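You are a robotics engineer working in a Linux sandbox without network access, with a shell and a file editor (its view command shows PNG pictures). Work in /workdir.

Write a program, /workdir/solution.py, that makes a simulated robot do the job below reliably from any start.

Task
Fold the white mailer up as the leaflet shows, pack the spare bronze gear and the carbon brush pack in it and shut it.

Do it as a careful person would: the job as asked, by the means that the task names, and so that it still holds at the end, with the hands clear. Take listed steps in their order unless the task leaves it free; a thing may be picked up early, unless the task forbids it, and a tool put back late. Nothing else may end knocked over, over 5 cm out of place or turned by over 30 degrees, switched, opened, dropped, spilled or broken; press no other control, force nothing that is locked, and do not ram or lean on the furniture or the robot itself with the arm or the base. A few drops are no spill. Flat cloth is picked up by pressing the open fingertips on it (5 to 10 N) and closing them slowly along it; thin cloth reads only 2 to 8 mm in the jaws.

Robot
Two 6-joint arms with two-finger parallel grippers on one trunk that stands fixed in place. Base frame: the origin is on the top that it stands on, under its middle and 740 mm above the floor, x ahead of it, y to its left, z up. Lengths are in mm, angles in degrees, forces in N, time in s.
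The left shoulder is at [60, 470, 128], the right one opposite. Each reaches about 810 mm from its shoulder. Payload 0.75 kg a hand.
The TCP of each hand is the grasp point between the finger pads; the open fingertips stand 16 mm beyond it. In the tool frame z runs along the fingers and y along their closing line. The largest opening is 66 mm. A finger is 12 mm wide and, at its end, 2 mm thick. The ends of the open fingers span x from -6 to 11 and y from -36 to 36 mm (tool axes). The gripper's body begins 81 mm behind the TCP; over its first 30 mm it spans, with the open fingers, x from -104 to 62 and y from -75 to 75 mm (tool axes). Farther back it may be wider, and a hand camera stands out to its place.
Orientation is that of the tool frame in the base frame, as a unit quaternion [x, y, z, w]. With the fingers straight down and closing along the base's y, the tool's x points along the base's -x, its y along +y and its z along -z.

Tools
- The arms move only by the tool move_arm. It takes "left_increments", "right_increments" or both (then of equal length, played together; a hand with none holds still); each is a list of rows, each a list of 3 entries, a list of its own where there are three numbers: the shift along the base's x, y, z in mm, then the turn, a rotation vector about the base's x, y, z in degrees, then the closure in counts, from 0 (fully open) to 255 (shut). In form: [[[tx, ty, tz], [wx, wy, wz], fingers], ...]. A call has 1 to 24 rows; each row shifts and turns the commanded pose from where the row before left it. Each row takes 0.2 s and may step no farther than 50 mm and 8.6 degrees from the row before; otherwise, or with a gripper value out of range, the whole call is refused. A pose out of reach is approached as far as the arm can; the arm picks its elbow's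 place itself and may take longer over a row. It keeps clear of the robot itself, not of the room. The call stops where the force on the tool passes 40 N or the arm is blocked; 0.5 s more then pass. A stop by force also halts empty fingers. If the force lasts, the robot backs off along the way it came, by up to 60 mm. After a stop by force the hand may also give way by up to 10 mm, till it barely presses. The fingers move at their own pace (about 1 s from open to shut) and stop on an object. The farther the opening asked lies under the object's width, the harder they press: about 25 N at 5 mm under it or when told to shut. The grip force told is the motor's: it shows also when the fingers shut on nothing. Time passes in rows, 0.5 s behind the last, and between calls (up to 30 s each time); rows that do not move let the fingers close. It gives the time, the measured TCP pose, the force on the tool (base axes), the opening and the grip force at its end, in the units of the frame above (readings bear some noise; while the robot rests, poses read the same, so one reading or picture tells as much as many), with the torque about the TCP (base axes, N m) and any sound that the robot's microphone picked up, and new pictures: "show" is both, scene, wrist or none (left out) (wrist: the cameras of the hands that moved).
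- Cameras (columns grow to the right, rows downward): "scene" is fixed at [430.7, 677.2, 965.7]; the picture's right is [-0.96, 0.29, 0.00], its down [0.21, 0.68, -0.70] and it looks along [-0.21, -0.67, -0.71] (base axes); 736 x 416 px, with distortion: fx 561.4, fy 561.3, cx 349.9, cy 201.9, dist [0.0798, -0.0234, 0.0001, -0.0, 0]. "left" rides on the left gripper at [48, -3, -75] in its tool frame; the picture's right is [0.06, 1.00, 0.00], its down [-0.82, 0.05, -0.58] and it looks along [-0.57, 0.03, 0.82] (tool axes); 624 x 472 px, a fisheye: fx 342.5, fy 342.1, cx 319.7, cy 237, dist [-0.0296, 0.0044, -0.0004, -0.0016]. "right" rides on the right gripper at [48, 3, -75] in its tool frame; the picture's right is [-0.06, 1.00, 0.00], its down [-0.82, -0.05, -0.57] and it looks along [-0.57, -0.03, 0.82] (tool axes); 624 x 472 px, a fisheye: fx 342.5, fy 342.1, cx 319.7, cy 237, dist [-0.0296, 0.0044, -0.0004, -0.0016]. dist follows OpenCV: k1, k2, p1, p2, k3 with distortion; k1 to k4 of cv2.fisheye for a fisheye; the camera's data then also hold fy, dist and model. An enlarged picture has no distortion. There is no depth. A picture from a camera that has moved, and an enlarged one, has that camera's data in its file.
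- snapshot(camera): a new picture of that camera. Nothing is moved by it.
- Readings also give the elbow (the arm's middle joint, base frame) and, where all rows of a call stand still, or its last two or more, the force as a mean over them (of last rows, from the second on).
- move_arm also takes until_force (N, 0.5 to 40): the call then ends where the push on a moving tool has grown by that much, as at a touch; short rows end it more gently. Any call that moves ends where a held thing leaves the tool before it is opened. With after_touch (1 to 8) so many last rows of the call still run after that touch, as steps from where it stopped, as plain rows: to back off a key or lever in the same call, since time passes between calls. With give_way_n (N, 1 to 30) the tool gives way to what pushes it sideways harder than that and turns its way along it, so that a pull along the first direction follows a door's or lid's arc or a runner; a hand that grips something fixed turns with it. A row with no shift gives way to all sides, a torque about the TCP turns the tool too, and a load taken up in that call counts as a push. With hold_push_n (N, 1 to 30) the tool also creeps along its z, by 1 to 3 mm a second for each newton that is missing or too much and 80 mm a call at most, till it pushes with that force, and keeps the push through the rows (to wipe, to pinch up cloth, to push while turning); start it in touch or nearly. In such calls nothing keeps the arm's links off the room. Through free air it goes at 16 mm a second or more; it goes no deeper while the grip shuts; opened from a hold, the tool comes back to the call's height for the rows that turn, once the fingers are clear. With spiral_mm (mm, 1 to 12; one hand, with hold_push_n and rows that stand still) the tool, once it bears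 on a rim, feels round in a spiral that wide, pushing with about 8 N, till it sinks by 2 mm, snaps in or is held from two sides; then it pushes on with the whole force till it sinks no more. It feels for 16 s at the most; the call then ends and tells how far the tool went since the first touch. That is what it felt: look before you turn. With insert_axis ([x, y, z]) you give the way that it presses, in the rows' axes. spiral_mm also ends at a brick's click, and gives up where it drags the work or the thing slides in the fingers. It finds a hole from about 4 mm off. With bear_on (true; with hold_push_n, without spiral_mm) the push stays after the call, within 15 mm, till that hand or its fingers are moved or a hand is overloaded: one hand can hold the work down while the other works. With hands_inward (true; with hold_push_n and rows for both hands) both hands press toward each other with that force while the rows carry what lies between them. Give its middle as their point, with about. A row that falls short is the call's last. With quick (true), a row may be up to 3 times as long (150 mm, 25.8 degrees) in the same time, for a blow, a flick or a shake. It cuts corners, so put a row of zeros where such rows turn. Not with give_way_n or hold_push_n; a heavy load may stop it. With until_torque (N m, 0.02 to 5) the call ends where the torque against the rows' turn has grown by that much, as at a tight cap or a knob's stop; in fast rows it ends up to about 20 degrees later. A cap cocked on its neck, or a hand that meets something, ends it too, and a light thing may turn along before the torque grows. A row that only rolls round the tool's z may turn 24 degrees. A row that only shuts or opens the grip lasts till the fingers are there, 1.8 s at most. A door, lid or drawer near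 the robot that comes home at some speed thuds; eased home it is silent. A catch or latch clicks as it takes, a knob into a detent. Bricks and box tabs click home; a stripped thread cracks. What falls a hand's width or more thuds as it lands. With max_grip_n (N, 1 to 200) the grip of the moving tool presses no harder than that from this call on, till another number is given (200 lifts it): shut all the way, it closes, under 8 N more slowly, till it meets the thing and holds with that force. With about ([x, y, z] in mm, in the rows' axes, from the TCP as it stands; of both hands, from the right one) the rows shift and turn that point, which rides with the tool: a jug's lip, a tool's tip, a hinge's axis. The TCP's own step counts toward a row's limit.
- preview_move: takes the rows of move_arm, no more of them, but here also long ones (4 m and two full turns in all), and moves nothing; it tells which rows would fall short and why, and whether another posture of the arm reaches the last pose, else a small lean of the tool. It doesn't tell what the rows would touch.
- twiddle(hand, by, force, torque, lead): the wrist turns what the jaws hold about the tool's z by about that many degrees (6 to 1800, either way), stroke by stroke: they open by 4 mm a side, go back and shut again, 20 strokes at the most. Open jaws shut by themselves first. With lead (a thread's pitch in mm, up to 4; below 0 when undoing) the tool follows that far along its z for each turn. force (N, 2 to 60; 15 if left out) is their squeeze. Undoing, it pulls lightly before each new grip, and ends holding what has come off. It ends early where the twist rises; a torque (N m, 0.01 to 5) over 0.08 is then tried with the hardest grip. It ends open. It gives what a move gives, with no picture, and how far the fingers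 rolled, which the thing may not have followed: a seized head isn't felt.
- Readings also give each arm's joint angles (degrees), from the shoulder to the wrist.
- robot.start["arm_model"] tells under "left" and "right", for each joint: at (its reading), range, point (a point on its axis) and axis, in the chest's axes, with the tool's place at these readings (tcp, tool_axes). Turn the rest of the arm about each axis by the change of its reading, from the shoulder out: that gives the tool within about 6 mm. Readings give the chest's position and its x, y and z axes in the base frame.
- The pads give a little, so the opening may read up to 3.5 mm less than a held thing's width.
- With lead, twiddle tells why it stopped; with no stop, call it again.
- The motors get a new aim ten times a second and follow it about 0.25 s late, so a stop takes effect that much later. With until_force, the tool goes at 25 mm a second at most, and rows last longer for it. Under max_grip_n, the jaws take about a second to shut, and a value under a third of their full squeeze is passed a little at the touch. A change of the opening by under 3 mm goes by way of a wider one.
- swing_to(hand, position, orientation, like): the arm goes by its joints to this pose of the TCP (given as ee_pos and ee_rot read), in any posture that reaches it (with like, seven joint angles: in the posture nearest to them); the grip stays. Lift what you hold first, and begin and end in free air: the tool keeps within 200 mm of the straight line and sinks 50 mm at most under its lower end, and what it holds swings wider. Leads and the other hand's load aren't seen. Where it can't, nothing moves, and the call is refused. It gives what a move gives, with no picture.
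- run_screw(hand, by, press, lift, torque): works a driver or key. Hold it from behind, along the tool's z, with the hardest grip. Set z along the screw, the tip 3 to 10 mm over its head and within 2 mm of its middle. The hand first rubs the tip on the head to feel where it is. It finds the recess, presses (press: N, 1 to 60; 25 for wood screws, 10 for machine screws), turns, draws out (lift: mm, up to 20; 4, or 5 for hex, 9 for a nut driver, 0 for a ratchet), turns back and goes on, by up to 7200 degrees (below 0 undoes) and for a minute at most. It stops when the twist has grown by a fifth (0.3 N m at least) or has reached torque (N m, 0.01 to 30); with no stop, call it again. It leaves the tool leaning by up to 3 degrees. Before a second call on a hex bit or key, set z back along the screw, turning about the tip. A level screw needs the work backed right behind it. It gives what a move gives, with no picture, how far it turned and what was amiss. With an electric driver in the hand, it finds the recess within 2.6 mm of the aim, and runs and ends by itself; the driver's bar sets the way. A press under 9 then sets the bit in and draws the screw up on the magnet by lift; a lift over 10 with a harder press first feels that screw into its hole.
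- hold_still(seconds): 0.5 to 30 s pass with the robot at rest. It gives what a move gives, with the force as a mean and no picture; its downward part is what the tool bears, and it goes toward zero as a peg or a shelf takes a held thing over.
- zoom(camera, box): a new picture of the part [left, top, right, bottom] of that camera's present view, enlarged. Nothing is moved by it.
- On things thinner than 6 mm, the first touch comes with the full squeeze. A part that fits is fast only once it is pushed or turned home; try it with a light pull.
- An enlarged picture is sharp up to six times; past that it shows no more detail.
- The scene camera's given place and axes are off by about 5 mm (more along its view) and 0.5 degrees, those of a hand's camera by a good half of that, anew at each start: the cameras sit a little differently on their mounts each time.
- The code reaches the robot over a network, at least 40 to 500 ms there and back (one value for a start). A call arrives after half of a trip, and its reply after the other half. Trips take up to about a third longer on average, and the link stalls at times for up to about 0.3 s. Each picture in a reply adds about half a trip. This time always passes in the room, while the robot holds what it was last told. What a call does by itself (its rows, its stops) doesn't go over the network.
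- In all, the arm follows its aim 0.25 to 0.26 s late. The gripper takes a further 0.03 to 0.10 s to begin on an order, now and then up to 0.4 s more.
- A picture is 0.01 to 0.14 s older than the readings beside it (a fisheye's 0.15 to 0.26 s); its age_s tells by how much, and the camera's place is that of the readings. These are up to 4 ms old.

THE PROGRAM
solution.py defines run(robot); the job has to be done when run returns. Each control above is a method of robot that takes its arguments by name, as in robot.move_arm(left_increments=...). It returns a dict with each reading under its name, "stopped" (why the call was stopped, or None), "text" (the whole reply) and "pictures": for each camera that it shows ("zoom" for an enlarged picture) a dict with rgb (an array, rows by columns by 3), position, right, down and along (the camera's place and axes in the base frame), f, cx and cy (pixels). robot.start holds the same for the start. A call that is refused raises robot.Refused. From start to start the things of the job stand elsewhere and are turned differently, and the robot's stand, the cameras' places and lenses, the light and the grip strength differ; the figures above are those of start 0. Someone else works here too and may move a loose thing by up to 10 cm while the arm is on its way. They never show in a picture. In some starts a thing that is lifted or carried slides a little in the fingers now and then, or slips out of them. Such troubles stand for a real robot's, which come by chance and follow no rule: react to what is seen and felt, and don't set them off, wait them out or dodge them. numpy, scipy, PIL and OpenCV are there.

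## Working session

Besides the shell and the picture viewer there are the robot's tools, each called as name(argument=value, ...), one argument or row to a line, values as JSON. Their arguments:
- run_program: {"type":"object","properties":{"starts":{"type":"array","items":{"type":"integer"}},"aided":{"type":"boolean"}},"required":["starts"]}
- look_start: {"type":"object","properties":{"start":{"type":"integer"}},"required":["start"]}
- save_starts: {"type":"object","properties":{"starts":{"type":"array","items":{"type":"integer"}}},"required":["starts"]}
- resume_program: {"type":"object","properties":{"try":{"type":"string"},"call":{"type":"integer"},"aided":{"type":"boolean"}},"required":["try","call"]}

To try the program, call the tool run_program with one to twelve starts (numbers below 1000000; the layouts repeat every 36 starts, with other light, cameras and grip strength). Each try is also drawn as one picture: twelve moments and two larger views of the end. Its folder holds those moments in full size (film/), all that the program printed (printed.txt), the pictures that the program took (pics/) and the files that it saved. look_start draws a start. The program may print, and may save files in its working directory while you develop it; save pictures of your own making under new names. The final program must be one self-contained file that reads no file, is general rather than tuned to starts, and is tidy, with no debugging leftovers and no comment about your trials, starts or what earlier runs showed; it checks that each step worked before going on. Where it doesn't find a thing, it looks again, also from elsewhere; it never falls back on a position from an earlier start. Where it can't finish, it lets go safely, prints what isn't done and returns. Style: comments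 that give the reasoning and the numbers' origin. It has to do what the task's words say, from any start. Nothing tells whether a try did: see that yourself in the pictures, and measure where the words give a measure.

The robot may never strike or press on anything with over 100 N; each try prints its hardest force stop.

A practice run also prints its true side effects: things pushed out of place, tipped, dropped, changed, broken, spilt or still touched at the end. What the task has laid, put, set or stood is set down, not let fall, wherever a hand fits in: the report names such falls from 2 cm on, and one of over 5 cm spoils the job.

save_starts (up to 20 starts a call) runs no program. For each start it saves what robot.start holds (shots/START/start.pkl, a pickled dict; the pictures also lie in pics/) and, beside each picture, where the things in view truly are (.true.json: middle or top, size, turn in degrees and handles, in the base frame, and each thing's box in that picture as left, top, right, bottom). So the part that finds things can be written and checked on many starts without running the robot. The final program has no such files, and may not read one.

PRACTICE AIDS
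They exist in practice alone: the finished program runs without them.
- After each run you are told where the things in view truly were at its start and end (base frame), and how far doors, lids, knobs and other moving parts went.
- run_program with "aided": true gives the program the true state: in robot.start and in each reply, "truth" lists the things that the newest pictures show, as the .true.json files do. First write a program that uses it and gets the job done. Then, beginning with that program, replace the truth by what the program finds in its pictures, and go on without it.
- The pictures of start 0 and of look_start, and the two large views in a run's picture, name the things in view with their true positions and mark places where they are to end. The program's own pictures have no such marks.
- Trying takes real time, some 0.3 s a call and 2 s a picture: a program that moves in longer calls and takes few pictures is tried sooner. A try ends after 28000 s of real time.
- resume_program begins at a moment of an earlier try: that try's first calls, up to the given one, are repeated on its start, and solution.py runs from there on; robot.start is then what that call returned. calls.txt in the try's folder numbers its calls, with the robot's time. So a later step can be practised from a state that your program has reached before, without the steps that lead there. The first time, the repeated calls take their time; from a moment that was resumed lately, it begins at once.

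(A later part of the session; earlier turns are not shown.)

```bash
cd /workdir; cat src/10_geometry.py src/20_mailer.py src/30_arm.py
```

```text
import cv2
import numpy as np
from scipy.spatial.transform import Rotation

HANDS = ('left', 'right')
EX, EY, EZ = np.eye(3)


def unit(v):
    v = np.asarray(v, float)
    return v / np.linalg.norm(v)


def skew(a):
    return np.array([[0, -a[2], a[1]], [a[2], 0, -a[0]], [-a[1], a[0], 0]])


def turn(axis, angle):
    """Rotation matrix about a unit axis; angle in radians."""
    k = skew(axis)
    return np.eye(3) + np.sin(angle) * k + (1 - np.cos(angle)) * k @ k


def spin(axis, degrees):
    return turn(axis, np.radians(degrees))


def exp_rot(w):
    angle = np.linalg.norm(w)
    return turn(w / angle, angle) if angle > 1e-12 else np.eye(3)


def log_rot(R):
    return Rotation.from_matrix(R).as_rotvec()


def sind(a):
    return np.sin(np.radians(a))


def cosd(a):
    return np.cos(np.radians(a))


def tool_axes(z, y):
    """Tool orientation with the fingers along z, closing as nearly as can be along y."""
    z = unit(z)
    y = unit(np.asarray(y, float) - z * np.dot(y, z))
    return np.column_stack([np.cross(y, z), y, z])


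class Camera:
    """One picture with its lens model and its pose (columns of R: right, down, along)."""

    def __init__(self, data):
        self.rgb = np.asarray(data['rgb'])
        self.p = np.array(data['position'], float)
        self.R = Rotation.from_matrix(np.column_stack([data[k] for k in ('right', 'down', 'along')])).as_matrix()
        self.f = np.array([data['f'], data.get('fy', data['f'])], float)
        self.c = np.array([data['cx'], data['cy']], float)
        self.model = data.get('model')
        self.dist = data.get('dist')

    def project(self, points, pose=None):
        p, R = pose or (self.p, self.R)
        d = (np.asarray(points, float) - p) @ R
        xy, z, k = d[..., :2], d[..., 2:], self.dist
        if self.model == 'fisheye':
            r = np.linalg.norm(xy, axis=-1, keepdims=True) + 1e-9
            t = np.arctan2(r, z)
            t2 = np.minimum(t * t, 2.5)
            xy = xy / r * t * (1 + t2 * (k[0] + t2 * (k[1] + t2 * (k[2] + t2 * k[3]))))
        else:
            xy = xy / np.maximum(z, 1e-3)
            if self.model == 'radial':
                r2 = np.minimum((xy * xy).sum(-1, keepdims=True), 2.0)
                xy = xy * (1 + r2 * (k[0] + r2 * (k[1] + r2 * k[4])))
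        return xy * self.f + self.c


def sample(image, px):
    """Bilinear samples of an image at pixel places px[..., 2]; zero outside."""
    flat = np.clip(px, -1e4, 1e4).astype(np.float32).reshape(-1, px.shape[-2], 2)
    out = cv2.remap(image, flat[..., 0], flat[..., 1], cv2.INTER_LINEAR, borderMode=cv2.BORDER_CONSTANT)
    return out.reshape(px.shape[:-1] + image.shape[2:])


# ---------------------------------------------------------------- the mailer
# Mailer frame: origin under the floor's middle, u along the long side, v toward the lid, z up.
# The outline was measured on rectified pictures of the flat blank (mm).
CARD = 3.0


def make_panels():
    """name -> (parent, point on the crease, crease axis, outline, indices of the outline's sides that are no cut)."""
    def flip(points, su, sv=1):
        return [(su * u, sv * v) for u, v in points]

    notch = [(10.6, -106.2), (9, -100.7), (4.5, -96.5)]
    corner = [(66.8, 200.7), (66.8, 230.5), (65.2, 238), (60.6, 244.8), (53.5, 249.4), (46, 251)]
    ear = [(80, 52), (120.3, 52), (124.3, 56), (124.3, 88), (99.6, 102.8), (80, 104)]
    wing = [(72, 109), (80, 110), (88, 113.5), (95, 118), (103.8, 126.3), (112, 136.5), (120, 149), (120, 176),
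            (72, 193.6)]
    panels = {
        'floor': (None, (0, 0), (1, 0), [(83.3, 49), (-83.3, 49), (-83.3, -49), (83.3, -49)], (0, 1, 2, 3)),
        'front': ('floor', (0, -49), (-1, 0), [(80, -49), (-80, -49), (-80, -106.2)] + flip(notch, -1)
                  + [(0, -95.5)] + notch[::-1] + [(80, -106.2)], (0, 1, 10)),
        'back': ('floor', (0, 49), (1, 0), [(79.7, 49), (79.7, 107), (-79.7, 107), (-79.7, 49)], (0, 1, 2, 3)),
        'lid': ('back', (0, 107), (1, 0), [(72, 107), (72, 200.7), (-72, 200.7), (-72, 107)], (0, 1, 2, 3)),
        'flap': ('lid', (0, 200.7), (1, 0), corner + flip(corner, -1)[::-1], (11,)),
    }
    for s, k in ((1, '+'), (-1, '-')):
        axis = (0, -s)
        panels.update({
            'front ear' + k: ('front', (80 * s, 0), axis, flip(ear, s, -1), (5,)),
            'back ear' + k: ('back', (80 * s, 0), axis, flip(ear, s), (5,)),
            'outer' + k: ('floor', (83.3 * s, 0), axis,
                          flip([(83.3, 50), (83.3, -50), (141.3, -50), (141.3, 50)], s), (0, 2)),
            'top' + k: ('outer' + k, (141.3 * s, 0), axis,
                        flip([(141.3, 45.7), (141.3, -45.7), (148.1, -45.4), (148.1, 45.4)], s), (0, 2)),
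            'inner' + k: ('top' + k, (148.1 * s, 0), axis,
                          flip([(148.1, 45.4), (148.1, -45.4), (202.7, -42.7), (202.7, -11), (202.7, 11),
                                (202.7, 42.7)], s), (0, 3)),
            'wing' + k: ('lid', (71.6 * s, 0), axis, flip(wing, s), (8,)),
        })
    return {name: (parent, np.array([*at, CARD / 2]), np.array([*axis, 0.0]), np.array(outline, float), joined)
            for name, (parent, at, axis, outline, joined) in panels.items()}


PANELS = make_panels()
HINGES = list(PANELS)[1:]
SLOTS = [np.array([(73.9 * s, 10.9), (78.4 * s, 10.9), (78.4 * s, -10.9), (73.9 * s, -10.9)]) for s in (1, -1)]


def panel_poses(angles):
    """name -> (R, t) that carries a point of the flat blank to its place at these crease angles (degrees)."""
    poses = {'floor': (np.eye(3), np.zeros(3))}
    for name in HINGES:
        parent, at, axis = PANELS[name][:3]
        Rp, tp = poses[parent]
        R = spin(axis, angles.get(name, 0.0))
        poses[name] = (Rp @ R, Rp @ (at - R @ at) + tp)
    return poses


def outline_samples(outline, skip=(), hole=False, gap=4.0):
    """Rows (u, v, outward normal) every few mm along an outline."""
    after = np.roll(outline, -1, 0)
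    sense = np.sign(np.sum(outline[:, 0] * after[:, 1] - outline[:, 1] * after[:, 0])) * (-1 if hole else 1)
    rows = []
    for i, (a, b) in enumerate(zip(outline, after)):
        length = np.linalg.norm(b - a)
        if i not in skip and length >= gap:
            n = int(length / gap)
            rows += [[*(a + (b - a) * (k + .5) / n), sense * (b - a)[1] / length, -sense * (b - a)[0] / length]
                     for k in range(n)]
    return np.array(rows).reshape(-1, 4)


CUT_EDGES = {name: outline_samples(panel[3], panel[4]) for name, panel in PANELS.items()}
CUT_EDGES['floor'] = np.vstack([outline_samples(slot, hole=True) for slot in SLOTS])


# ---------------------------------------------------------------- the arms
JOINTS = [0, 1, 3, 4, 5, 6]                 # of the seven readings; the third joint is fixed
TIP = np.array([2.5, 0.0, 14.5])            # middle of the fingertips in the tool frame, pads pressed in
# Measured on slow to-and-fro moves: a joint trails its command by its dead band, and sags with its load.
DEAD_BAND = np.radians([0.2, 0.2, 0.43, 0.2, 0.22, 0.22])
BAND_GROWTH = np.radians([0.0, 0.1, 0.0, 0.0, 0.0, 0.0])          # per N m
SAG = np.radians([0.0, -0.14, -0.14, -0.7, -0.1, 0.0])          # per N m
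STIFFNESS = np.array([43, 265, 227, 25, 45, 15])               # N m per radian
# An arm's calibration: joint zero errors (6), bending per N m at joints 2 to 5 (4), camera mount (3 + 3).
ARM_MEAN = np.r_[np.zeros(6), np.radians([0, -0.3, 0.1, 0.3]), np.zeros(6)]
ARM_SPREAD = np.r_[np.radians([1, 1.5, 1.5, 2.5, 2, 2.5]), np.radians([.08, .12, .4, .3]), [2.5] * 3,
                   np.radians([.25] * 3)]
JOINT_PLAY = np.radians([0.07, 0.07, 0.1, 0.15, 0.15, 0.15])    # what the calibration leaves unexplained


class Arm:
    """Kinematics of one arm, with what is known of its errors and of its commanded pose."""

    def __init__(self, start, hand):
        model = start['arm_model'][hand]
        chest = np.array(start['chest position'], float)
        self.hand = hand
        self.at = np.radians(np.array(model['at'])[JOINTS])
        self.limits = np.radians(np.array(model['range'])[JOINTS])
        self.points = np.array(model['point'])[JOINTS] + chest
        self.axes = np.array([unit(a) for a in np.array(model['axis'])[JOINTS]])
        self.tcp = np.array(model['tcp']) + chest
        self.tool = Rotation.from_matrix(np.array(model['tool_axes']).T).as_matrix()
        self.calibration = ARM_MEAN.copy()
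        self.read(start)
        self.command = self.forward(self.q + SAG * self.load(self.q))[:2]
        self.aim = self.q.copy()            # joint angles last asked for
        self.side = np.zeros(6)             # which edge of its dead band each joint stands on
        self.grip = self.trimmed = 0

    def read(self, reply):
        # The pose is told more finely than the joint angles, so the angles are refined from it.
        q = np.radians(np.array(reply[self.hand + '_joint angles'])[JOINTS])
        p = np.array(reply[self.hand + '_ee_pos'], float)
        R = Rotation.from_quat(reply[self.hand + '_ee_rot']).as_matrix()
        p0, R0, J = self.forward(q)[:3]
        J = J * np.array([1, 1, 1, 150, 150, 150])[:, None]
        self.q = q + np.linalg.solve(J.T @ J + 2500 * np.eye(6), J.T @ np.r_[p - p0, 150 * log_rot(R @ R0.T)])
        self.reading = (p, R)
        self.width = reply[self.hand + '_width']
        self.force = np.array(reply[self.hand + '_force'], float)

    def forward(self, q):
        """TCP, tool axes, Jacobian, joint axes and joint points at these angles."""
        R, t, axes, points = np.eye(3), np.zeros(3), np.empty((6, 3)), np.empty((6, 3))
        for i in range(6):
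            axes[i], points[i] = R @ self.axes[i], R @ self.points[i] + t
            R = R @ turn(self.axes[i], q[i] - self.at[i])
            t = points[i] - R @ self.points[i]
        p = R @ self.tcp + t
        return p, R @ self.tool, np.vstack([np.cross(axes, p - points).T, axes.T]), axes, points

    def load(self, q):
        """Gravity torque on each joint (N m), from rough link masses."""
        p, R, _, axes, at = self.forward(q)
        mass = np.array([0, 0.8, 0.32, 0.41, 0.12, 0.6])
        centre = np.array([at[0], .3 * at[1] + .7 * at[2], .5 * (at[2] + at[3]), .3 * at[3] + .7 * at[4], at[5],
                           p + R @ [-15, 0, -85]])
        beyond = np.cumsum(mass[::-1])[::-1]
        lever = np.cumsum((mass[:, None] * centre)[::-1], 0)[::-1] - beyond[:, None] * at
        return -9.81e-3 * (lever[:, 1] * axes[:, 0] - lever[:, 0] * axes[:, 1])

    def error(self, q, calibration=None):
        """True joint angles less the motors' readings."""
        c = self.calibration if calibration is None else calibration
        return c[:6] + np.r_[0, c[6:10], 0] * self.load(q)

    def pose(self, q=None):
        """True place of the fingertips' middle and true tool axes."""
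        q = self.q if q is None else q
        p, R = self.forward(q + self.error(q))[:2]
        return p + R @ TIP, R

    def solve(self, tip, R, q):
        """Motor angles near q that truly put the fingertips there; None where out of reach."""
        p, error = tip - R @ TIP, self.error(q)
        q = q.copy()
        for i in range(40):
            p0, R0, J = self.forward(q + error)[:3]
            J = J * np.array([1, 1, 1, 200, 200, 200])[:, None]
            miss = np.r_[p - p0, 200 * log_rot(R @ R0.T)]
            if i > 1 and np.abs(miss).max() < 0.05:
                inside = np.all(q > self.limits[:, 0] + .02) and np.all(q < self.limits[:, 1] - .02)
                return q if inside else None
            step = np.linalg.solve(J.T @ J + 4 * np.eye(6), J.T @ miss)
            q += step * min(1.0, 0.3 / (np.abs(step).max() + 1e-12))
            if i % 4 == 0:
                error = self.error(q)
        return None

    def posture(self, tip, R, wrist):
        """Motor angles for a pose with the wrist bent down (+1) or up (-1), whatever the present ones."""
        toward = tip - 200 * R[:, 2] - self.points[0]
        for roll in (0, 1.5, -1.5):
            for twist in (0, 1.5, -1.5):
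                q = self.solve(tip, R, np.array([np.arctan2(toward[1], toward[0]), .2, 2, roll, wrist, twist]))
                if q is not None and q[4] * wrist > 0:
                    return q
        return None

    def give(self, q, force):
        """How far the joints must be sent beyond q for the fingertips to push with that force."""
        _, R, J = self.forward(q)[:3]
        return (J[:3] + np.cross(J[3:].T, R @ TIP).T).T @ force * 1e-3 / STIFFNESS

    def lead(self, q):
        load = self.load(q)
        return (DEAD_BAND + BAND_GROWTH * np.abs(load)) * self.side + SAG * load

    def row(self, q, grip):
        """The row of move_arm that brings the motors to q: the command leads by the dead band and the sag."""
        self.side = np.clip(self.side + (q - self.aim) / np.radians(0.08), -1, 1)
        self.aim, self.grip = q, grip
        p, R = self.forward(q + self.lead(q))[:2]
        shift, twist = p - self.command[0], np.degrees(log_rot(R @ self.command[1].T))
        share = min(1.0, 49.5 / (np.linalg.norm(shift) + 1e-9), 8.5 / (np.linalg.norm(twist) + 1e-9))
        self.command = (self.command[0] + share * shift, exp_rot(share * np.radians(twist)) @ self.command[1])
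        return [(share * shift).tolist(), (share * twist).tolist(), int(round(grip))]

    def trim(self, gain):
        """In free air the readings tell where the command lies; it is never told."""
        p, R = self.forward(self.q + self.lead(self.q))[:2]
        p0, R0 = self.command
        if self.trimmed > 2 and np.linalg.norm(p - p0) > 5:
            return                          # it has met something
        self.trimmed += 1
        self.command = (p0 + gain * (p - p0), exp_rot(gain * log_rot(R @ R0.T)) @ R0)
        self.aim = self.q.copy()
```

```bash
cd /workdir; cat src/50_rig.py src/60_moves.py
```

```text
# ---------------------------------------------------------------- moving
OPEN, SHUT = 0, 255


class Trouble(Exception):
    """A step can't be done or didn't work."""


class Aim:
    """A point of a hand's path: fingertips' middle, tool axes, closure (None: as before), push (N)."""

    def __init__(self, tip, R, grip=None, force=(0, 0, 0)):
        self.tip, self.R, self.grip, self.force = np.array(tip, float), R, grip, np.array(force, float)

    def moved(self, M, origin):
        return Aim(origin + M @ self.tip, M @ self.R, self.grip, M @ self.force)

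    def toward(self, other, t):
        return Aim(self.tip + t * (other.tip - self.tip), exp_rot(t * log_rot(other.R @ self.R.T)) @ self.R,
                   other.grip, self.force + t * (other.force - self.force))


class Rig:
    """Moves the hands along paths given in the mailer's frame, and takes pictures into the tracker."""

    def __init__(self, robot):
        self.robot, self.reply = robot, robot.start
        self.arms = {hand: Arm(robot.start, hand) for hand in HANDS}
        self.tracker = Tracker(self.arms)
        self.goal = {hand: Aim(*arm.pose(), OPEN) for hand, arm in self.arms.items()}     # base frame

    def call(self, tool, **arguments):
        self.reply = getattr(self.robot, tool)(**arguments)
        if 'left_ee_pos' in self.reply:
            for arm in self.arms.values():
                arm.read(self.reply)
        debug_call(self, tool)  # DEV
        return self.reply

    def local(self, hand):
        """Where a hand truly is, in the mailer's frame."""
        (M, origin), (tip, R) = self.tracker.frame(), self.arms[hand].pose()
        return M.T @ (tip - origin), M.T @ R

    def move(self, step=30.0, touch=(), frame=None, options=None, **paths):
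        """left, right: an Aim or a list of them, passed together. step is the longest shift of a row.

        touch names the hands that may end up pressing on something without having been told to push.
        """
        M, origin = frame or self.tracker.frame()
        paths = {hand: path if isinstance(path, list) else [path] for hand, path in paths.items()}
        plan, at = {hand: [] for hand in paths}, {hand: self.goal[hand] for hand in paths}
        count = max(map(len, paths.values()))
        for i in range(count):
            ends, rows = {}, 1.0
            for hand, path in paths.items():
                end = ends[hand] = path[min(i, len(path) - 1)].moved(M, origin)
                end.grip = at[hand].grip if end.grip is None else end.grip
                rows = max(rows, np.linalg.norm(end.tip - at[hand].tip) / step,
                           np.linalg.norm(end.force - at[hand].force) / 4,
                           np.degrees(np.linalg.norm(log_rot(end.R @ at[hand].R.T))) / min(7.0, 0.7 * step))
            rows = int(np.ceil(rows - 1e-6))
            shares = list(np.arange(1, rows + 1) / rows)
            if i == count - 1 and step > 12 and rows > 1:
                shares[-1:] = [1 - 0.3 / rows, 1.0]                 # ease out, or the joints overshoot
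            for hand in paths:
                plan[hand] += [at[hand].toward(ends[hand], t) for t in shares]
            at = ends
        for hand, steps in plan.items():
            arm = self.arms[hand]
            q = arm.aim
            for i, aim in enumerate(steps):
                q = arm.solve(aim.tip, aim.R, q)
                if q is None:
                    raise Trouble(f'the {hand} hand cannot reach {np.round(aim.tip)}')
                steps[i] = (q + arm.give(q, aim.force), aim.grip)
        return self.play(plan, at, touch, options)

    def swing(self, wrist=1, **aims):
        """Go by the joints through free air: this gets past the straight wrist, where poses don't tell the way."""
        M, origin = self.tracker.frame()
        aims = {hand: aim.moved(M, origin) for hand, aim in aims.items()}
        ends, rows = {}, 1
        for hand, aim in aims.items():
            arm = self.arms[hand]
            aim.grip = arm.grip if aim.grip is None else aim.grip
            ends[hand] = arm.posture(aim.tip, aim.R, wrist)
            if ends[hand] is None:
                raise Trouble(f'the {hand} hand cannot reach {np.round(aim.tip)}')
            way = [arm.forward(arm.aim + t * (ends[hand] - arm.aim)) for t in np.linspace(0, 1, 11)]
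            for a, b in zip(way, way[1:]):
                rows = max(rows, np.linalg.norm(b[0] - a[0]) / 4, np.degrees(np.linalg.norm(log_rot(b[1] @ a[1].T))) / .75)
            rows = max(rows, np.degrees(np.abs(ends[hand] - arm.aim).max()) / 10)
        rows = int(np.ceil(rows))
        shares = [*np.arange(1, rows) / rows, 1 - .3 / rows, 1]
        plan = {hand: [(self.arms[hand].aim + t * (q - self.arms[hand].aim), aims[hand].grip) for t in shares]
                for hand, q in ends.items()}
        return self.play(plan, aims)

    def play(self, plan, ends, touch=(), options=None):
        """Send joint paths as rows. False if the robot stopped on the way."""
        for first in range(0, len(next(iter(plan.values()))), 24):
            rows = {hand + '_increments': [self.arms[hand].row(*s) for s in steps[first:first + 24]]
                    for hand, steps in plan.items()}
            reply = self.call('move_arm', **rows, **(options or {}))
            if reply['stopped'] or any('out of reach' in key for key in reply):
                for hand, arm in self.arms.items():     # a stop sets both commands to where the hands are
                    arm.command, arm.aim, arm.side, arm.trimmed = arm.reading, arm.q.copy(), np.zeros(6), 0
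                    self.goal[hand] = Aim(*arm.pose(), arm.grip)
                debug_move(self, plan)  # DEV
                return False
        for hand in plan:
            self.goal[hand] = ends[hand]
            if hand not in touch and not ends[hand].force.any():
                self.arms[hand].trim(0.6)
        debug_move(self, plan)  # DEV
        return True

    def grip(self, hand, closure, newton=200, rows=1):
        """Move the jaws alone; returns the opening."""
        self.arms[hand].grip = self.goal[hand].grip = closure
        self.call('move_arm', max_grip_n=newton, **{hand + '_increments': [[[0] * 3, [0] * 3, closure]] * rows})
        debug_move(self, [hand])  # DEV
        return self.arms[hand].width

    def ease(self, hand):
        """Stop pressing without moving: the command goes to where the joints stand."""
        arm = self.arms[hand]
        arm.aim, arm.side = arm.q.copy(), np.zeros(6)
        self.goal[hand] = Aim(*arm.pose(), arm.grip)
        self.call('move_arm', **{hand + '_increments': [arm.row(arm.q, arm.grip)]})
        debug_move(self, [hand])  # DEV

    def picture(self, source):
        cam = Camera(self.call('snapshot', camera=source)['pictures'][source])
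        if source != 'scene':
            cam.q = self.arms[source].q.copy()
        return cam

    def look(self, *sources, share=0.6):
        return [self.tracker.update(self.picture(source), source, share) for source in sources]


# ---------------------------------------------------------------- ways to handle card
def flat(point, z=0.0):
    return np.array([point[0], point[1], z], float)


def finger_offset(R, opening=66.0):
    """From the fingertips' middle to the lowest point of the lower fingertip's pad."""
    return -opening / 2 * np.sign(R[2, 1]) * R[:, 1] - 5.5 * np.clip(R[2, 0] / .15, -1, 1) * R[:, 0]


def lower_finger(point, R, force=(0, 0, 0)):
    """The aim that puts the lower of the open fingertips at a point."""
    return Aim(np.asarray(point, float) - finger_offset(R), R, OPEN, force)


def hold_down(rig, hand, point, R, newton=10.0):
    """Press the shut fingertips on card that lies on the table."""
    low = CARD + 5 * abs(R[2, 0])           # a tilted fingertip meets the card with its corner
    rig.move(**{hand: Aim(flat(point, low + 15), R, SHUT)})
    rig.move(step=5, **{hand: [Aim(flat(point, low + 2), R), Aim(flat(point, low), R, force=-newton * EZ)]})


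def bending(angle):
    """The springy part of a first bend (degrees); the rest of it stays in the crease."""
    return min(angle, 6.3 + 0.45 * angle)


class Flap:
    """A flap that lies on the table, and the fingertip's places about its crease."""

    def __init__(self, edge, inward, radius, stiffness):
        self.inward, self.radius, self.stiffness = flat(inward), radius, stiffness
        self.crease = flat(edge) + radius * self.inward

    def point(self, angle, past):
        """A point at this angle about the crease, so many mm past the flap's edge."""
        return self.crease + (self.radius - past) * (sind(angle) * EZ - cosd(angle) * self.inward)

    def path(self, R, *places):
        return [lower_finger(self.point(angle, past), R) for angle, past in places]

    def sweep(self, R, *places):
        """The same with the push that the crease asks for."""
        return [lower_finger(self.point(a, past), R, self.stiffness * bending(a) / (self.radius - past)
                             * (cosd(a) * EZ + sind(a) * self.inward)) for a, past in places]


def lag(rig, hand):
    """How far a hand stays behind its goal, in the mailer's frame."""
    return rig.tracker.frame()[0].T @ (rig.goal[hand].tip - rig.arms[hand].pose()[0])


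def get_under(rig, hand, flap, steep, shallow):
    """Get the outer of the open fingers under a flat flap; it ends there, with the flap at about 40 degrees.

    The fingertip, set on the table, bears on the cut edge, and friction takes the edge up with it. The crease
    keeps some of that bend, so the next pass finds a gap, and the edge slides up the finger's pad.
    """
    rig.move(**{hand: lower_finger(flap.point(0, -4) + 14 * EZ, steep)})
    rig.tracker.may_have_slid(1.5, .5)
    rig.look(hand)
    rig.move(step=4, touch=[hand], **{hand: [lower_finger(flap.point(0, -4) + z * EZ, steep) for z in (3, 1, -1)]})
    flap.crease[2] = np.clip((rig.local(hand)[0] + finger_offset(steep))[2], -1, 2.5)
    rig.move(step=8, touch=[hand], **{hand: flap.path(steep, (0, -1), (0, 2), *[(a, 4) for a in range(0, 50, 7)])})
    rig.move(step=14, **{hand: flap.path(steep, (45, -10)) + flap.path(shallow, (14, -10), (3, -7))})
    rig.move(step=7, touch=[hand], **{hand: flap.path(shallow, (3, 0), (3, 6)) + flap.sweep(shallow, (12, 7), (22, 7), (32, 8))})
```

```bash
cd /workdir; cat src/40_tracker.py; cat dev/debug.py dev/common.py dev/e10.py
```

```text
# ---------------------------------------------------------------- seeing
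# One Kalman filter holds the mailer's place (x, y, yaw), its creases, both arms' calibration and the
# scene camera's error. Every picture is matched against the mailer's cut edges.
PLACE = slice(0, 3)
CREASES = slice(3, 3 + len(HINGES))
ARM_STATE = {'left': slice(19, 35), 'right': slice(35, 51)}
SCENE_STATE = slice(51, 57)
STATES = 57


def finger_rim():
    """Points and directions along three edges of each open finger, as its own camera sees them (tool frame)."""
    edges = np.array([[(15.3, 47.3, -14.9), (8.85, 35.3, 15.1)], [(8.85, 32.8, 15.1), (-.6, 32.8, 15.1)],
                      [(-.6, 32.8, 15.1), (-10.7, 35.4, -14.9)]])
    t = np.linspace(.12, .88, 8)[:, None]
    points = [(a + t * (b - a)) * [1, s, 1] for s in (1, -1) for a, b in edges]
    ways = [np.tile(s * unit(b - a) * [1, s, 1], (len(t), 1)) for s in (1, -1) for a, b in edges]
    return np.vstack(points), np.vstack(ways)


RIM, RIM_WAY = finger_rim()


class Tracker:
    def __init__(self, arms):
        self.arms = arms
        self.x = np.zeros(STATES)
        spread = np.zeros(STATES)
        for hand in HANDS:
            self.x[ARM_STATE[hand]], spread[ARM_STATE[hand]] = ARM_MEAN, ARM_SPREAD
        spread[SCENE_STATE] = np.r_[[6.0] * 3, np.radians([0.5] * 3)]
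        self.P = np.diag(spread ** 2)
        self.loosen(CREASES, 1e-3)

    def loosen(self, index, spread):
        """Forget what is known of some states, down to this spread."""
        index = np.arange(STATES)[index]
        self.P[index, :] = self.P[:, index] = 0
        self.P[index, index] = np.square(spread)

    def put(self, x, y, yaw, mm, degrees):
        self.x[PLACE] = x, y, yaw
        self.loosen(PLACE, [mm, mm, np.radians(degrees)])

    def may_have_slid(self, mm, degrees):
        self.P[PLACE, PLACE] += np.diag(np.square([mm, mm, np.radians(degrees)]))

    def expect(self, spread, **angles):
        for name, angle in angles.items():
            i = CREASES.start + HINGES.index(name)
            self.x[i] = angle
            self.loosen([i], spread)

    def frame(self, x=None):
        x = self.x if x is None else x
        return turn(EZ, x[2]), np.array([x[0], x[1], 0.0])

    def angles(self, x=None):
        return dict(zip(HINGES, (self.x if x is None else x)[CREASES]))

    def camera_pose(self, cam, source, x=None):
        """True pose of a picture's camera; states beyond the filter's own are this picture's joint play."""
        x = self.x if x is None else x
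        if source == 'scene':
            return cam.p + x[SCENE_STATE][:3], exp_rot(x[SCENE_STATE][3:]) @ cam.R
        arm, c = self.arms[source], x[ARM_STATE[source]]
        play = x[STATES:] if len(x) > STATES else 0.0
        p0, R0 = arm.forward(cam.q)[:2]
        p, R = arm.forward(cam.q + arm.error(cam.q, c) + play)[:2]
        return p + R @ (R0.T @ (cam.p - p0) + c[10:13]), R @ exp_rot(c[13:]) @ R0.T @ cam.R

    def camera_twists(self, cam, source, x):
        """Shift (about the origin) and turn of the camera for a unit change of each state."""
        out = np.zeros((len(x), 6))
        p = self.camera_pose(cam, source, x)[0]
        if source == 'scene':
            mount, first = np.eye(3), SCENE_STATE.start
        else:
            arm, first = self.arms[source], ARM_STATE[source].start
            _, mount, _, axes, points = arm.forward(cam.q + arm.error(cam.q, x[ARM_STATE[source]]))
            joints = np.c_[np.cross(points, axes), axes]
            out[first:first + 6] = out[STATES:] = joints
            out[first + 6:first + 10] = (joints * arm.load(cam.q)[:, None])[1:5]
            first += 10
        out[first:first + 3, :3] = mount.T
        out[first + 3:first + 6] = np.c_[np.cross(p, mount.T), mount.T]
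        return out

    def edges(self, x, eye):
        """The cut edges that can be seen from a point: places, tangents, outward normals, state Jacobians."""
        M, origin = self.frame(x)
        poses = {n: (M @ R, M @ t + origin) for n, (R, t) in panel_poses(self.angles(x)).items()}
        points, normals, faces, owner = [], [], [], []
        for i, (name, (R, t)) in enumerate(poses.items()):
            e = CUT_EDGES[name]
            height = CARD if (R.T @ (eye - t))[2] > CARD / 2 else 0.0       # of the face toward the camera
            points.append(np.c_[e[:, :2], np.full(len(e), height)] @ R.T + t)
            normals.append(e[:, 2:] @ R[:, :2].T)
            faces.append(np.tile(R[:, 2], (len(e), 1)))
            owner += [i] * len(e)
        points, normals, faces, owner = np.vstack(points), np.vstack(normals), np.vstack(faces), np.array(owner)
        ray = eye - points
        seen = np.abs((ray * faces).sum(1)) > 0.15 * np.linalg.norm(ray, axis=1)
        for i, (name, (R, t)) in enumerate(poses.items()):
            local, to_eye = (points - t) @ R, ray @ R
            along = (CARD / 2 - local[:, 2]) / np.where(np.abs(to_eye[:, 2]) < 1e-6, 1e-6, to_eye[:, 2])
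            hit = local[:, :2] + along[:, None] * to_eye[:, :2]
            seen &= ~((owner != i) & (along > 0) & (along < 1) & (sample(*panel_mask(name, hit)) > 0))
        J = np.zeros((len(points), 3, CREASES.stop))
        J[:, 0, 0] = J[:, 1, 1] = 1
        J[:, :, 2] = np.cross(EZ, points - origin)
        for i, name in enumerate(PANELS):
            while name != 'floor':
                parent, at, axis = PANELS[name][:3]
                R, t = poses[name]
                J[owner == i, :, CREASES.start + HINGES.index(name)] = np.radians(
                    np.cross(R @ axis, points[owner == i] - R @ at - t))
                name = parent
        return points[seen], np.cross(normals, faces)[seen], normals[seen], J[seen]

    def linearise(self, cam, source, x):
        """Pixel places and pixel normals of the visible edges, and how the states shift them along these."""
        pose = self.camera_pose(cam, source, x)
        points, tangents, normals, J = self.edges(x, pose[0])
        px = cam.project(points, pose)
        D = np.stack([cam.project(points + .1 * e, pose) - px for e in np.eye(3)], -1) / .1
        across = np.einsum('nij,nj->ni', D, tangents)[:, ::-1] * [1, -1]
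        across /= np.linalg.norm(across, axis=1, keepdims=True) + 1e-9
        g = np.einsum('ni,nij->nj', across, D)
        sense = np.sign((g * normals).sum(1))[:, None]
        across, g = across * sense, g * sense
        H = -np.c_[g, np.cross(points, g)] @ self.camera_twists(cam, source, x).T
        H[:, :CREASES.stop] = np.einsum('nj,njk->nk', g, J)
        inside = (px > 0).all(1) & (px < cam.rgb.shape[1::-1]).all(1) & ((points - pose[0]) @ pose[1][:, 2] > 15)
        return px[inside], across[inside], H[inside]

    def match(self, cam, source, seed=0):
        """Fit the states to one picture. Returns (edge points that agree, edge points in view, x, P)."""
        light, clear = edge_images(cam.rgb)
        x0, P0 = self.x, self.P
        if source != 'scene':
            x0 = np.r_[x0, np.zeros(6)]
            P0 = np.block([[P0, np.zeros((STATES, 6))], [np.zeros((6, STATES)), np.diag(JOINT_PLAY ** 2)]])
        values, vectors = np.linalg.eigh(P0 / np.outer(*[np.sqrt(np.diag(P0))] * 2))
        root = np.sqrt(np.diag(P0))[:, None] * vectors * np.sqrt(np.maximum(values, 0))
        # y is the change of the states in units of their spread, so its prior is the unit normal.
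        y, rng = np.zeros(len(x0)), np.random.default_rng(seed)
        px, across, H = self.linearise(cam, source, x0)
        if len(px) < 15:
            return 0, 0, self.x, self.P
        reach = 2.5 * np.percentile(np.linalg.norm(H @ root, axis=1), 90)
        while reach > 8:
            # Too unsure for nearest-edge matching: try many likely states against the blurred picture.
            G = H @ root
            _, size, modes = np.linalg.svd(G, full_matrices=False)
            size = size[:8] / np.sqrt(len(px))
            tries = rng.normal(size=(2500, len(size))) * np.minimum(1.2, reach / 2.5 / size) @ modes[:len(size)]
            tries[0] = 0
            s = np.arange(-int(2 * reach), int(2 * reach) + 1.0)
            gain = step_profiles(cv2.GaussianBlur(light, (0, 0), reach / 14), clear, px, across, s, reach / 8)
            shift = np.clip(np.rint(tries @ G.T - s[0]), 0, len(s) - 1).astype(int)
            score = np.clip(gain, -.1, .3)[np.arange(len(px)), shift].sum(1) - .3 * ((y + tries) ** 2).sum(1)
            y = y + tries[np.argmax(score)]
            px, across, H = self.linearise(cam, source, x0 + root @ y)
            if len(px) < 15:
                return 0, 0, self.x, self.P
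            reach *= 0.55
        for reach in (8, 6, 4, 3, 2):
            s = np.arange(-reach - 1, reach + 1.1, .5)
            gain = step_profiles(light, clear, px, across, s, .5) * np.exp(-.5 * (s / reach) ** 2)
            k, i = gain[:, 1:-1].argmax(1) + 1, np.arange(len(px))
            a, b, c = gain[i, k - 1], gain[i, k], gain[i, k + 1]
            offset = s[k] + .25 * np.clip((a - c) / (a - 2 * b + c - 1e-9), -2, 2)
            in_view = sample(clear, px) > .9
            found = in_view & (b > .04)
            G, r, step = (H @ root)[found], offset[found], np.zeros(len(y))
            for _ in range(6):
                # Neighbouring points err together, so each counts as good to 1.5 px only.
                w = 1 / (1 + ((r - G @ step) / (.15 * reach + .2)) ** 2) / 1.5 ** 2
                A = G.T @ (G * w[:, None]) + np.eye(len(y))
                step = np.linalg.solve(A, G.T @ (w * r) - y)
            y = y + step
            agree = int((np.abs(r - G @ step) < 1).sum())
            if reach > 2:
                px, across, H = self.linearise(cam, source, x0 + root @ y)
                if len(px) < 15:
                    return 0, 0, self.x, self.P
        P = root @ np.linalg.solve(A, root.T)
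        return agree, int(in_view.sum()), (x0 + root @ y)[:STATES], P[:STATES, :STATES]

    def see_fingers(self, cam, hand):
        """The open fingers' outline shows how the camera truly sits on the hand."""
        p, R = self.arms[hand].forward(cam.q)[:2]
        pose = R.T @ (cam.p - p), R.T @ cam.R
        light = np.log(cv2.GaussianBlur(cam.rgb.max(2).astype(np.float32), (0, 0), .8) + 15)
        across = (cam.project(RIM + .1 * RIM_WAY, pose) - cam.project(RIM, pose))[:, ::-1] * [1, -1]
        across /= np.linalg.norm(across, axis=1, keepdims=True)
        shift = np.zeros(3)
        for count, mm, half in ((9, 1.0, 3.0), (4, .25, 1.5), (4, .08, 1.0)):
            tries = shift + mm * (np.indices([2 * count + 1] * 3).reshape(3, -1).T - count)
            px = cam.project(RIM - tries[:, None], pose)
            score = np.clip(sample(light, px - half * across) - sample(light, px + half * across), -.3, .8).mean(1)
            shift = tries[score.argmax()]
        if score.max() < 0.25:
            return False
        H = np.zeros((3, STATES))
        H[:, ARM_STATE[hand].stop - 6:ARM_STATE[hand].stop] = np.c_[np.eye(3), -skew(TIP - pose[0])]
        gain = self.P @ H.T @ np.linalg.inv(H @ self.P @ H.T + 0.3 ** 2 * np.eye(3))
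        self.accept(self.x + gain @ (shift - H @ self.x), self.P - gain @ H @ self.P)
        log(hand, 'fingers', shift, score.max())  # DEV
        return True

    def accept(self, x, P):
        self.x, self.P = x, (P + P.T) / 2 + 1e-12 * np.eye(STATES)
        for hand in HANDS:
            self.arms[hand].calibration = x[ARM_STATE[hand]]

    def update(self, cam, source, share=0.6):
        """Take a picture in if enough of the edges in view agree with it."""
        agree, in_view, x, P = max((self.match(cam, source, seed) for seed in range(2)), key=lambda m: m[0])
        good = agree >= max(15, share * in_view)
        if good:
            self.accept(x, P)
        debug_match(self, cam, source, agree, in_view, good, x)  # DEV
        return good


MASK_ORIGIN = np.array([-215.0, -115.0])    # a corner beyond the flat blank; the masks have 1 px per mm
MASKS = {}
for _name, _panel in PANELS.items():
    MASKS[_name] = cv2.fillPoly(np.zeros((376, 431), np.uint8), [np.rint(_panel[3] - MASK_ORIGIN).astype(np.int32)], 1)


def panel_mask(name, points):
    return MASKS[name], points - MASK_ORIGIN


def edge_images(rgb):
    """The weakest colour channel (only white card is bright in it), and where the black robot isn't."""
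    light = rgb.min(2).astype(np.float32)
    dark = (rgb.max(2) < 0.3 * np.percentile(light, 97)).astype(np.uint8)
    dark = cv2.dilate(cv2.morphologyEx(dark, cv2.MORPH_OPEN, np.ones((9, 9))), np.ones((7, 7)))
    clear = np.zeros_like(light)
    clear[3:-3, 3:-3] = 1 - dark[3:-3, 3:-3]
    return np.log(cv2.GaussianBlur(light, (0, 0), 0.7) + 20), clear


def step_profiles(light, clear, px, across, s, half):
    """How much the picture darkens outward, at offsets s along each edge point's normal."""
    inner = px[:, None] + (s - half)[None, :, None] * across[:, None]
    outer = px[:, None] + (s + half)[None, :, None] * across[:, None]
    return (sample(light, inner) - sample(light, outer)) * sample(clear, inner) * sample(clear, outer)


# ---------------------------------------------------------------- DEV harness
import pickle, os, traceback, time
T0 = time.time()
np.set_printoptions(precision=1, suppress=True, linewidth=170)
DBG = dict(calls=0, truth={}, fresh=set(), n=0)
def log(*a):
    with open('log.txt', 'a') as f: print(*a, file=f)
SHORT = {'front wall': 'front', 'back wall': 'back', 'lid': 'lid', 'tuck flap': 'flap'}
for _k, _s in (('right', '+'), ('left', '-')):
    SHORT.update({_k + ' front ear': 'front ear' + _s, _k + ' back ear': 'back ear' + _s, _k + ' outer wall': 'outer' + _s,
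                  _k + ' wall top': 'top' + _s, _k + ' inner wall': 'inner' + _s, _k + ' lid wing': 'wing' + _s})
def abbr(n): return n.replace('front ear', 'fe').replace('back ear', 'be').replace('outer', 'o').replace('inner', 'i').replace('top', 't').replace('wing', 'w')
def debug_call(rig, tool):
    DBG['calls'] += 1; DBG['clock'] = rig.reply.get('clock', DBG.get('clock'))
    DBG['fresh'] = set()
    for t in rig.reply.get('truth', []):
        DBG['truth'][t['name']] = t; DBG['fresh'].add(t['name'])
    for l in rig.reply['text'].split('\n'):
        if not l.startswith(('clock', 'left_', 'right_', 'chest', 'left joints', 'right joints', 'stops so far')) and 'times; it has' not in l and l.strip() not in ('', 'taken') and not l.startswith('taken'):
            log('   !', l[:200])
def truth_line():
    o = []
    for n in DBG['truth']:
        t = DBG['truth'][n]
        if n not in DBG['fresh']: continue
        if n == 'white mailer': o.insert(0, f"M({t['centre'][0]:.0f},{t['centre'][1]:.0f},{t['centre'][2]:.0f}) y{t['yaw']:.0f} t{t['tilt']}")
        elif 'now' in t and abs(t['now']) > .9: o.append(f"{abbr(SHORT[n[13:]])}={t['now']:.0f}")
    return ' '.join(o)
def debug_move(rig, paths):
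    M, c = rig.tracker.frame(); o = f"#{DBG['calls']} {DBG['clock']:.0f}s/{time.time() - T0:.0f}"
    for h in paths:
        a = rig.arms[h]
        o += f" {h[0].upper()}{rig.local(h)[0]} e{M.T @ (a.pose()[0] - rig.goal[h].tip)} F{np.round(M.T @ a.force).astype(int)}" + (f" w{a.width}" if 0.3 < a.width < 65 else '') + (f' q{np.degrees(a.q[3:]).astype(int)}' if a.q[4] < .3 else '')
    log(o, '|', truth_line())
    with open('rec.pkl', 'ab') as f:
        pickle.dump({h: (a.q, a.command, a.force, a.side, DBG['calls']) for h, a in rig.arms.items() if h in paths}, f)
def debug_match(tr, cam, source, agree, in_view, good, x):
    sd = np.sqrt(np.diag(tr.P))
    log(f"#{DBG['calls']} match {source} {agree}/{in_view} {'ok' if good else 'BAD'} ({x[0]:.1f},{x[1]:.1f}) y{np.degrees(x[2]):.1f} sd{sd[:2]}",
        ' '.join(f'{abbr(n)}={a:.0f}~{s:.0f}' for n, a, s in zip(HINGES, x[CREASES], sd[CREASES]) if abs(a) > 1 or s > 1), '|', truth_line())
    im = cv2.resize(cam.rgb[:, :, ::-1], None, fx=1, fy=1)
    px = tr.linearise(cam, source, np.r_[x, np.zeros(6)] if source != 'scene' else x)[0]
    for p in px: cv2.circle(im, (int(p[0] * 16), int(p[1] * 16)), 14, (0, 0, 255), -1, cv2.LINE_AA, 4)
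    cv2.imwrite(f"m{DBG['calls']:03d}_{source}.jpg", im)
def checkpoint(rig, name):
    r, rep = rig.robot, rig.reply; rig.robot = rig.reply = None
    st = dict(rig.__dict__); st['arms'] = {h: a.__dict__ for h, a in rig.arms.items()}; st['goal'] = {h: (g.tip, g.R, g.grip, g.force) for h, g in rig.goal.items()}; st['tracker'] = {k: v for k, v in rig.tracker.__dict__.items() if k != 'arms'}
    pickle.dump((st, DBG), open(f'ck_{name}.pkl', 'wb')); rig.robot, rig.reply = r, rep
    log(f"== checkpoint {name} call {DBG['calls']}")
def restore(robot, path):
    st, d = pickle.load(open(path, 'rb')); DBG.update(d)
    rig = Rig.__new__(Rig); rig.__dict__.update(st); rig.robot, rig.reply = robot, robot.start
    rig.goal = {h: Aim(*(g if len(g) > 2 else (*g, 0))) for h, g in st['goal'].items()}
    rig.arms = {}
    for h in HANDS:
        a = rig.arms[h] = Arm.__new__(Arm); a.__dict__.update(st['arms'][h])
    rig.tracker = Tracker.__new__(Tracker); rig.tracker.__dict__.update(st['tracker']); rig.tracker.arms = rig.arms
    return rig
def truth_place(rig, mm=1., deg=.5):
    t = DBG['truth']['white mailer']; rig.tracker.put(t['centre'][0], t['centre'][1], np.radians(t['yaw']), mm, deg)
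def see(rig, *src, w=170, at=(0, 30, 30)):
    """pictures for me: zoom on the mailer, hand cameras"""
    for s in src or ('zoom',):
        if s == 'zoom':
            if 'scene' not in DBG: DBG['scene'] = rig.call('snapshot', camera='scene')['pictures']['scene']
            c = Camera(DBG['scene']); M, o = rig.tracker.frame(); P = o + M @ np.array(at, float)
            x, y = c.project(P); r = w * 1.5 * c.f[0] / np.linalg.norm(P - c.p)
            rig.call('zoom', camera='scene', box=[int(max(0, x - r)), int(max(0, y - r * .565)), int(min(736, x + r)), int(min(416, y + r * .565))])
        else: rig.call('snapshot', camera=s)
        log(f"#{DBG['calls']} see {s} |", truth_line())
def guarded(f):
    def run(robot):
        for t in robot.start.get('truth', []): DBG['truth'][t['name']] = t
        try: f(robot)
        except Exception: log(traceback.format_exc()[-900:]); print('EXC')
    return run
def lean(side, deg, roll=0, swing=0):
    R = tool_axes([-side * sind(deg), 0, -cosd(deg)], [0, -side, 0])
    return spin(EX, swing) @ R @ spin(EZ, roll)
def calibrate(rig):
    for h in HANDS:
        cam = Camera(rig.robot.start['pictures'][h]); cam.q = rig.arms[h].q.copy(); rig.tracker.see_fingers(cam, h)
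    views = [(70, 10, 150, 0, 0, 0), (120, -20, 110, 25, 70, 0), (130, 20, 100, 30, -70, 0), (110, -60, 90, 15, 0, 20), (160, 0, 70, 25, 0, 0)]
    for u, v, z, ln, roll, sw in views:
        rig.move(**{h: Aim((s * max(u, 115), v, z), lean(s, ln, roll * s, sw), OPEN) for h, s in (('left', 1), ('right', -1))})
        rig.look('left', 'right')
    rig.look('scene')
    for h in HANDS:
        c = rig.arms[h].calibration; log(h, np.degrees(c[:10]), c[10:13], np.degrees(c[13:]))
def leaning(deg, toward, jaws):
    """tool leaning by deg toward a compass direction (0=+u, 90=+v); jaws = direction of tool y"""
    return tool_axes([-sind(deg) * cosd(toward), -sind(deg) * sind(toward), -cosd(deg)], jaws)
def now(n): return DBG['truth'].get('white mailer ' + n, {'now': None})['now']
@guarded
def run(robot):
    rig = restore(robot, '/workdir/runs/012_start32/ck_cal.pkl'); tr = rig.tracker
    L = lean(1, 33, 90); F1 = lean(-1, 12, 0, 15); F2 = lean(-1, 12, 0, 33)
    rig.move(right=lower_finger((-42, -112, 30), F1), left=Aim((15, 33, 30), L, SHUT))
    hold_down(rig, 'left', (15, 33), L, 15)
    f = Flap((-42, -106.2), (0, 1), 57.2, 2.6)
    get_under(rig, 'right', f, F1, F2)
    rig.move(right=f.sweep(F2, (45, 10), (60, 12), (75, 12), (90, 12)), step=12, touch=HANDS)
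    rig.move(right=f.sweep(F2, (110, 12), (130, 12)), step=15, touch=HANDS)
    rig.move(right=f.path(F2, *[(a, 12) for a in (110, 85, 60, 45)], (45, -20)), step=25)
    tr.expect(6, front=66); tr.may_have_slid(2, 1); rig.look('right')
    checkpoint(rig, 'a')
    if (now('front wall') or 60) < 50: return
    E = lean(-1, 40, 0, 30); w = tr.angles()['front']
    def ear(e, d, h, off=0):
        R, t = panel_poses({'front': w, 'front ear-': e})['front ear-']
        return Aim(R @ np.array([-80 - d, -49 - h, -off]) + t, E, SHUT)
    rig.move(right=[Aim((-110, -125, 60), E, SHUT), ear(0, 33, 26, 12)], step=25)
    rig.move(right=[ear(e, 33, 26, 2) for e in (0, 30, 60)], step=12, touch=HANDS)
    rig.move(right=[ear(e, 33, 26, 2) for e in (90, 115)], step=12, touch=HANDS); see(rig, 'zoom')
    rig.move(right=[ear(80, 40, 26, 2), ear(40, 62, 35, 2)], step=25)
    tr.expect(8, **{'front ear-': 55})
    S1, S2 = lean(-1, 15, 90), lean(-1, 33, 90)
    rig.move(left=Aim((15, 33, 22), L), right=lower_finger((-207, 25, 40), S1)); hold_down(rig, 'left', (62, 15), L, 14)
    checkpoint(rig, 'b')
    f = Flap((-202.7, 25), (1, 0), 54.6, 1.)
    get_under(rig, 'right', f, S1, S2)
    def side(o, H, rho, R=S2):
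        P, t = panel_poses({'outer-': o, 'top-': H / 2, 'inner-': H / 2})['inner-']
        return lower_finger(P @ np.array([-148.1 - rho, 5, 0]) + t, R)
    for p in (((10, 40, 38), (25, 45, 33)), ((45, 45, 25), (65, 45, 18)), ((85, 45, 12), (103, 45, 12))):
        rig.move(right=[side(*a) for a in p], step=12, touch=HANDS)
    see(rig, 'zoom')
    rig.move(right=[side(70, 30, 12), side(35, 20, 12), side(30, 15, 75)], step=25); see(rig, 'zoom', 'right')
    checkpoint(rig, 'c')
```

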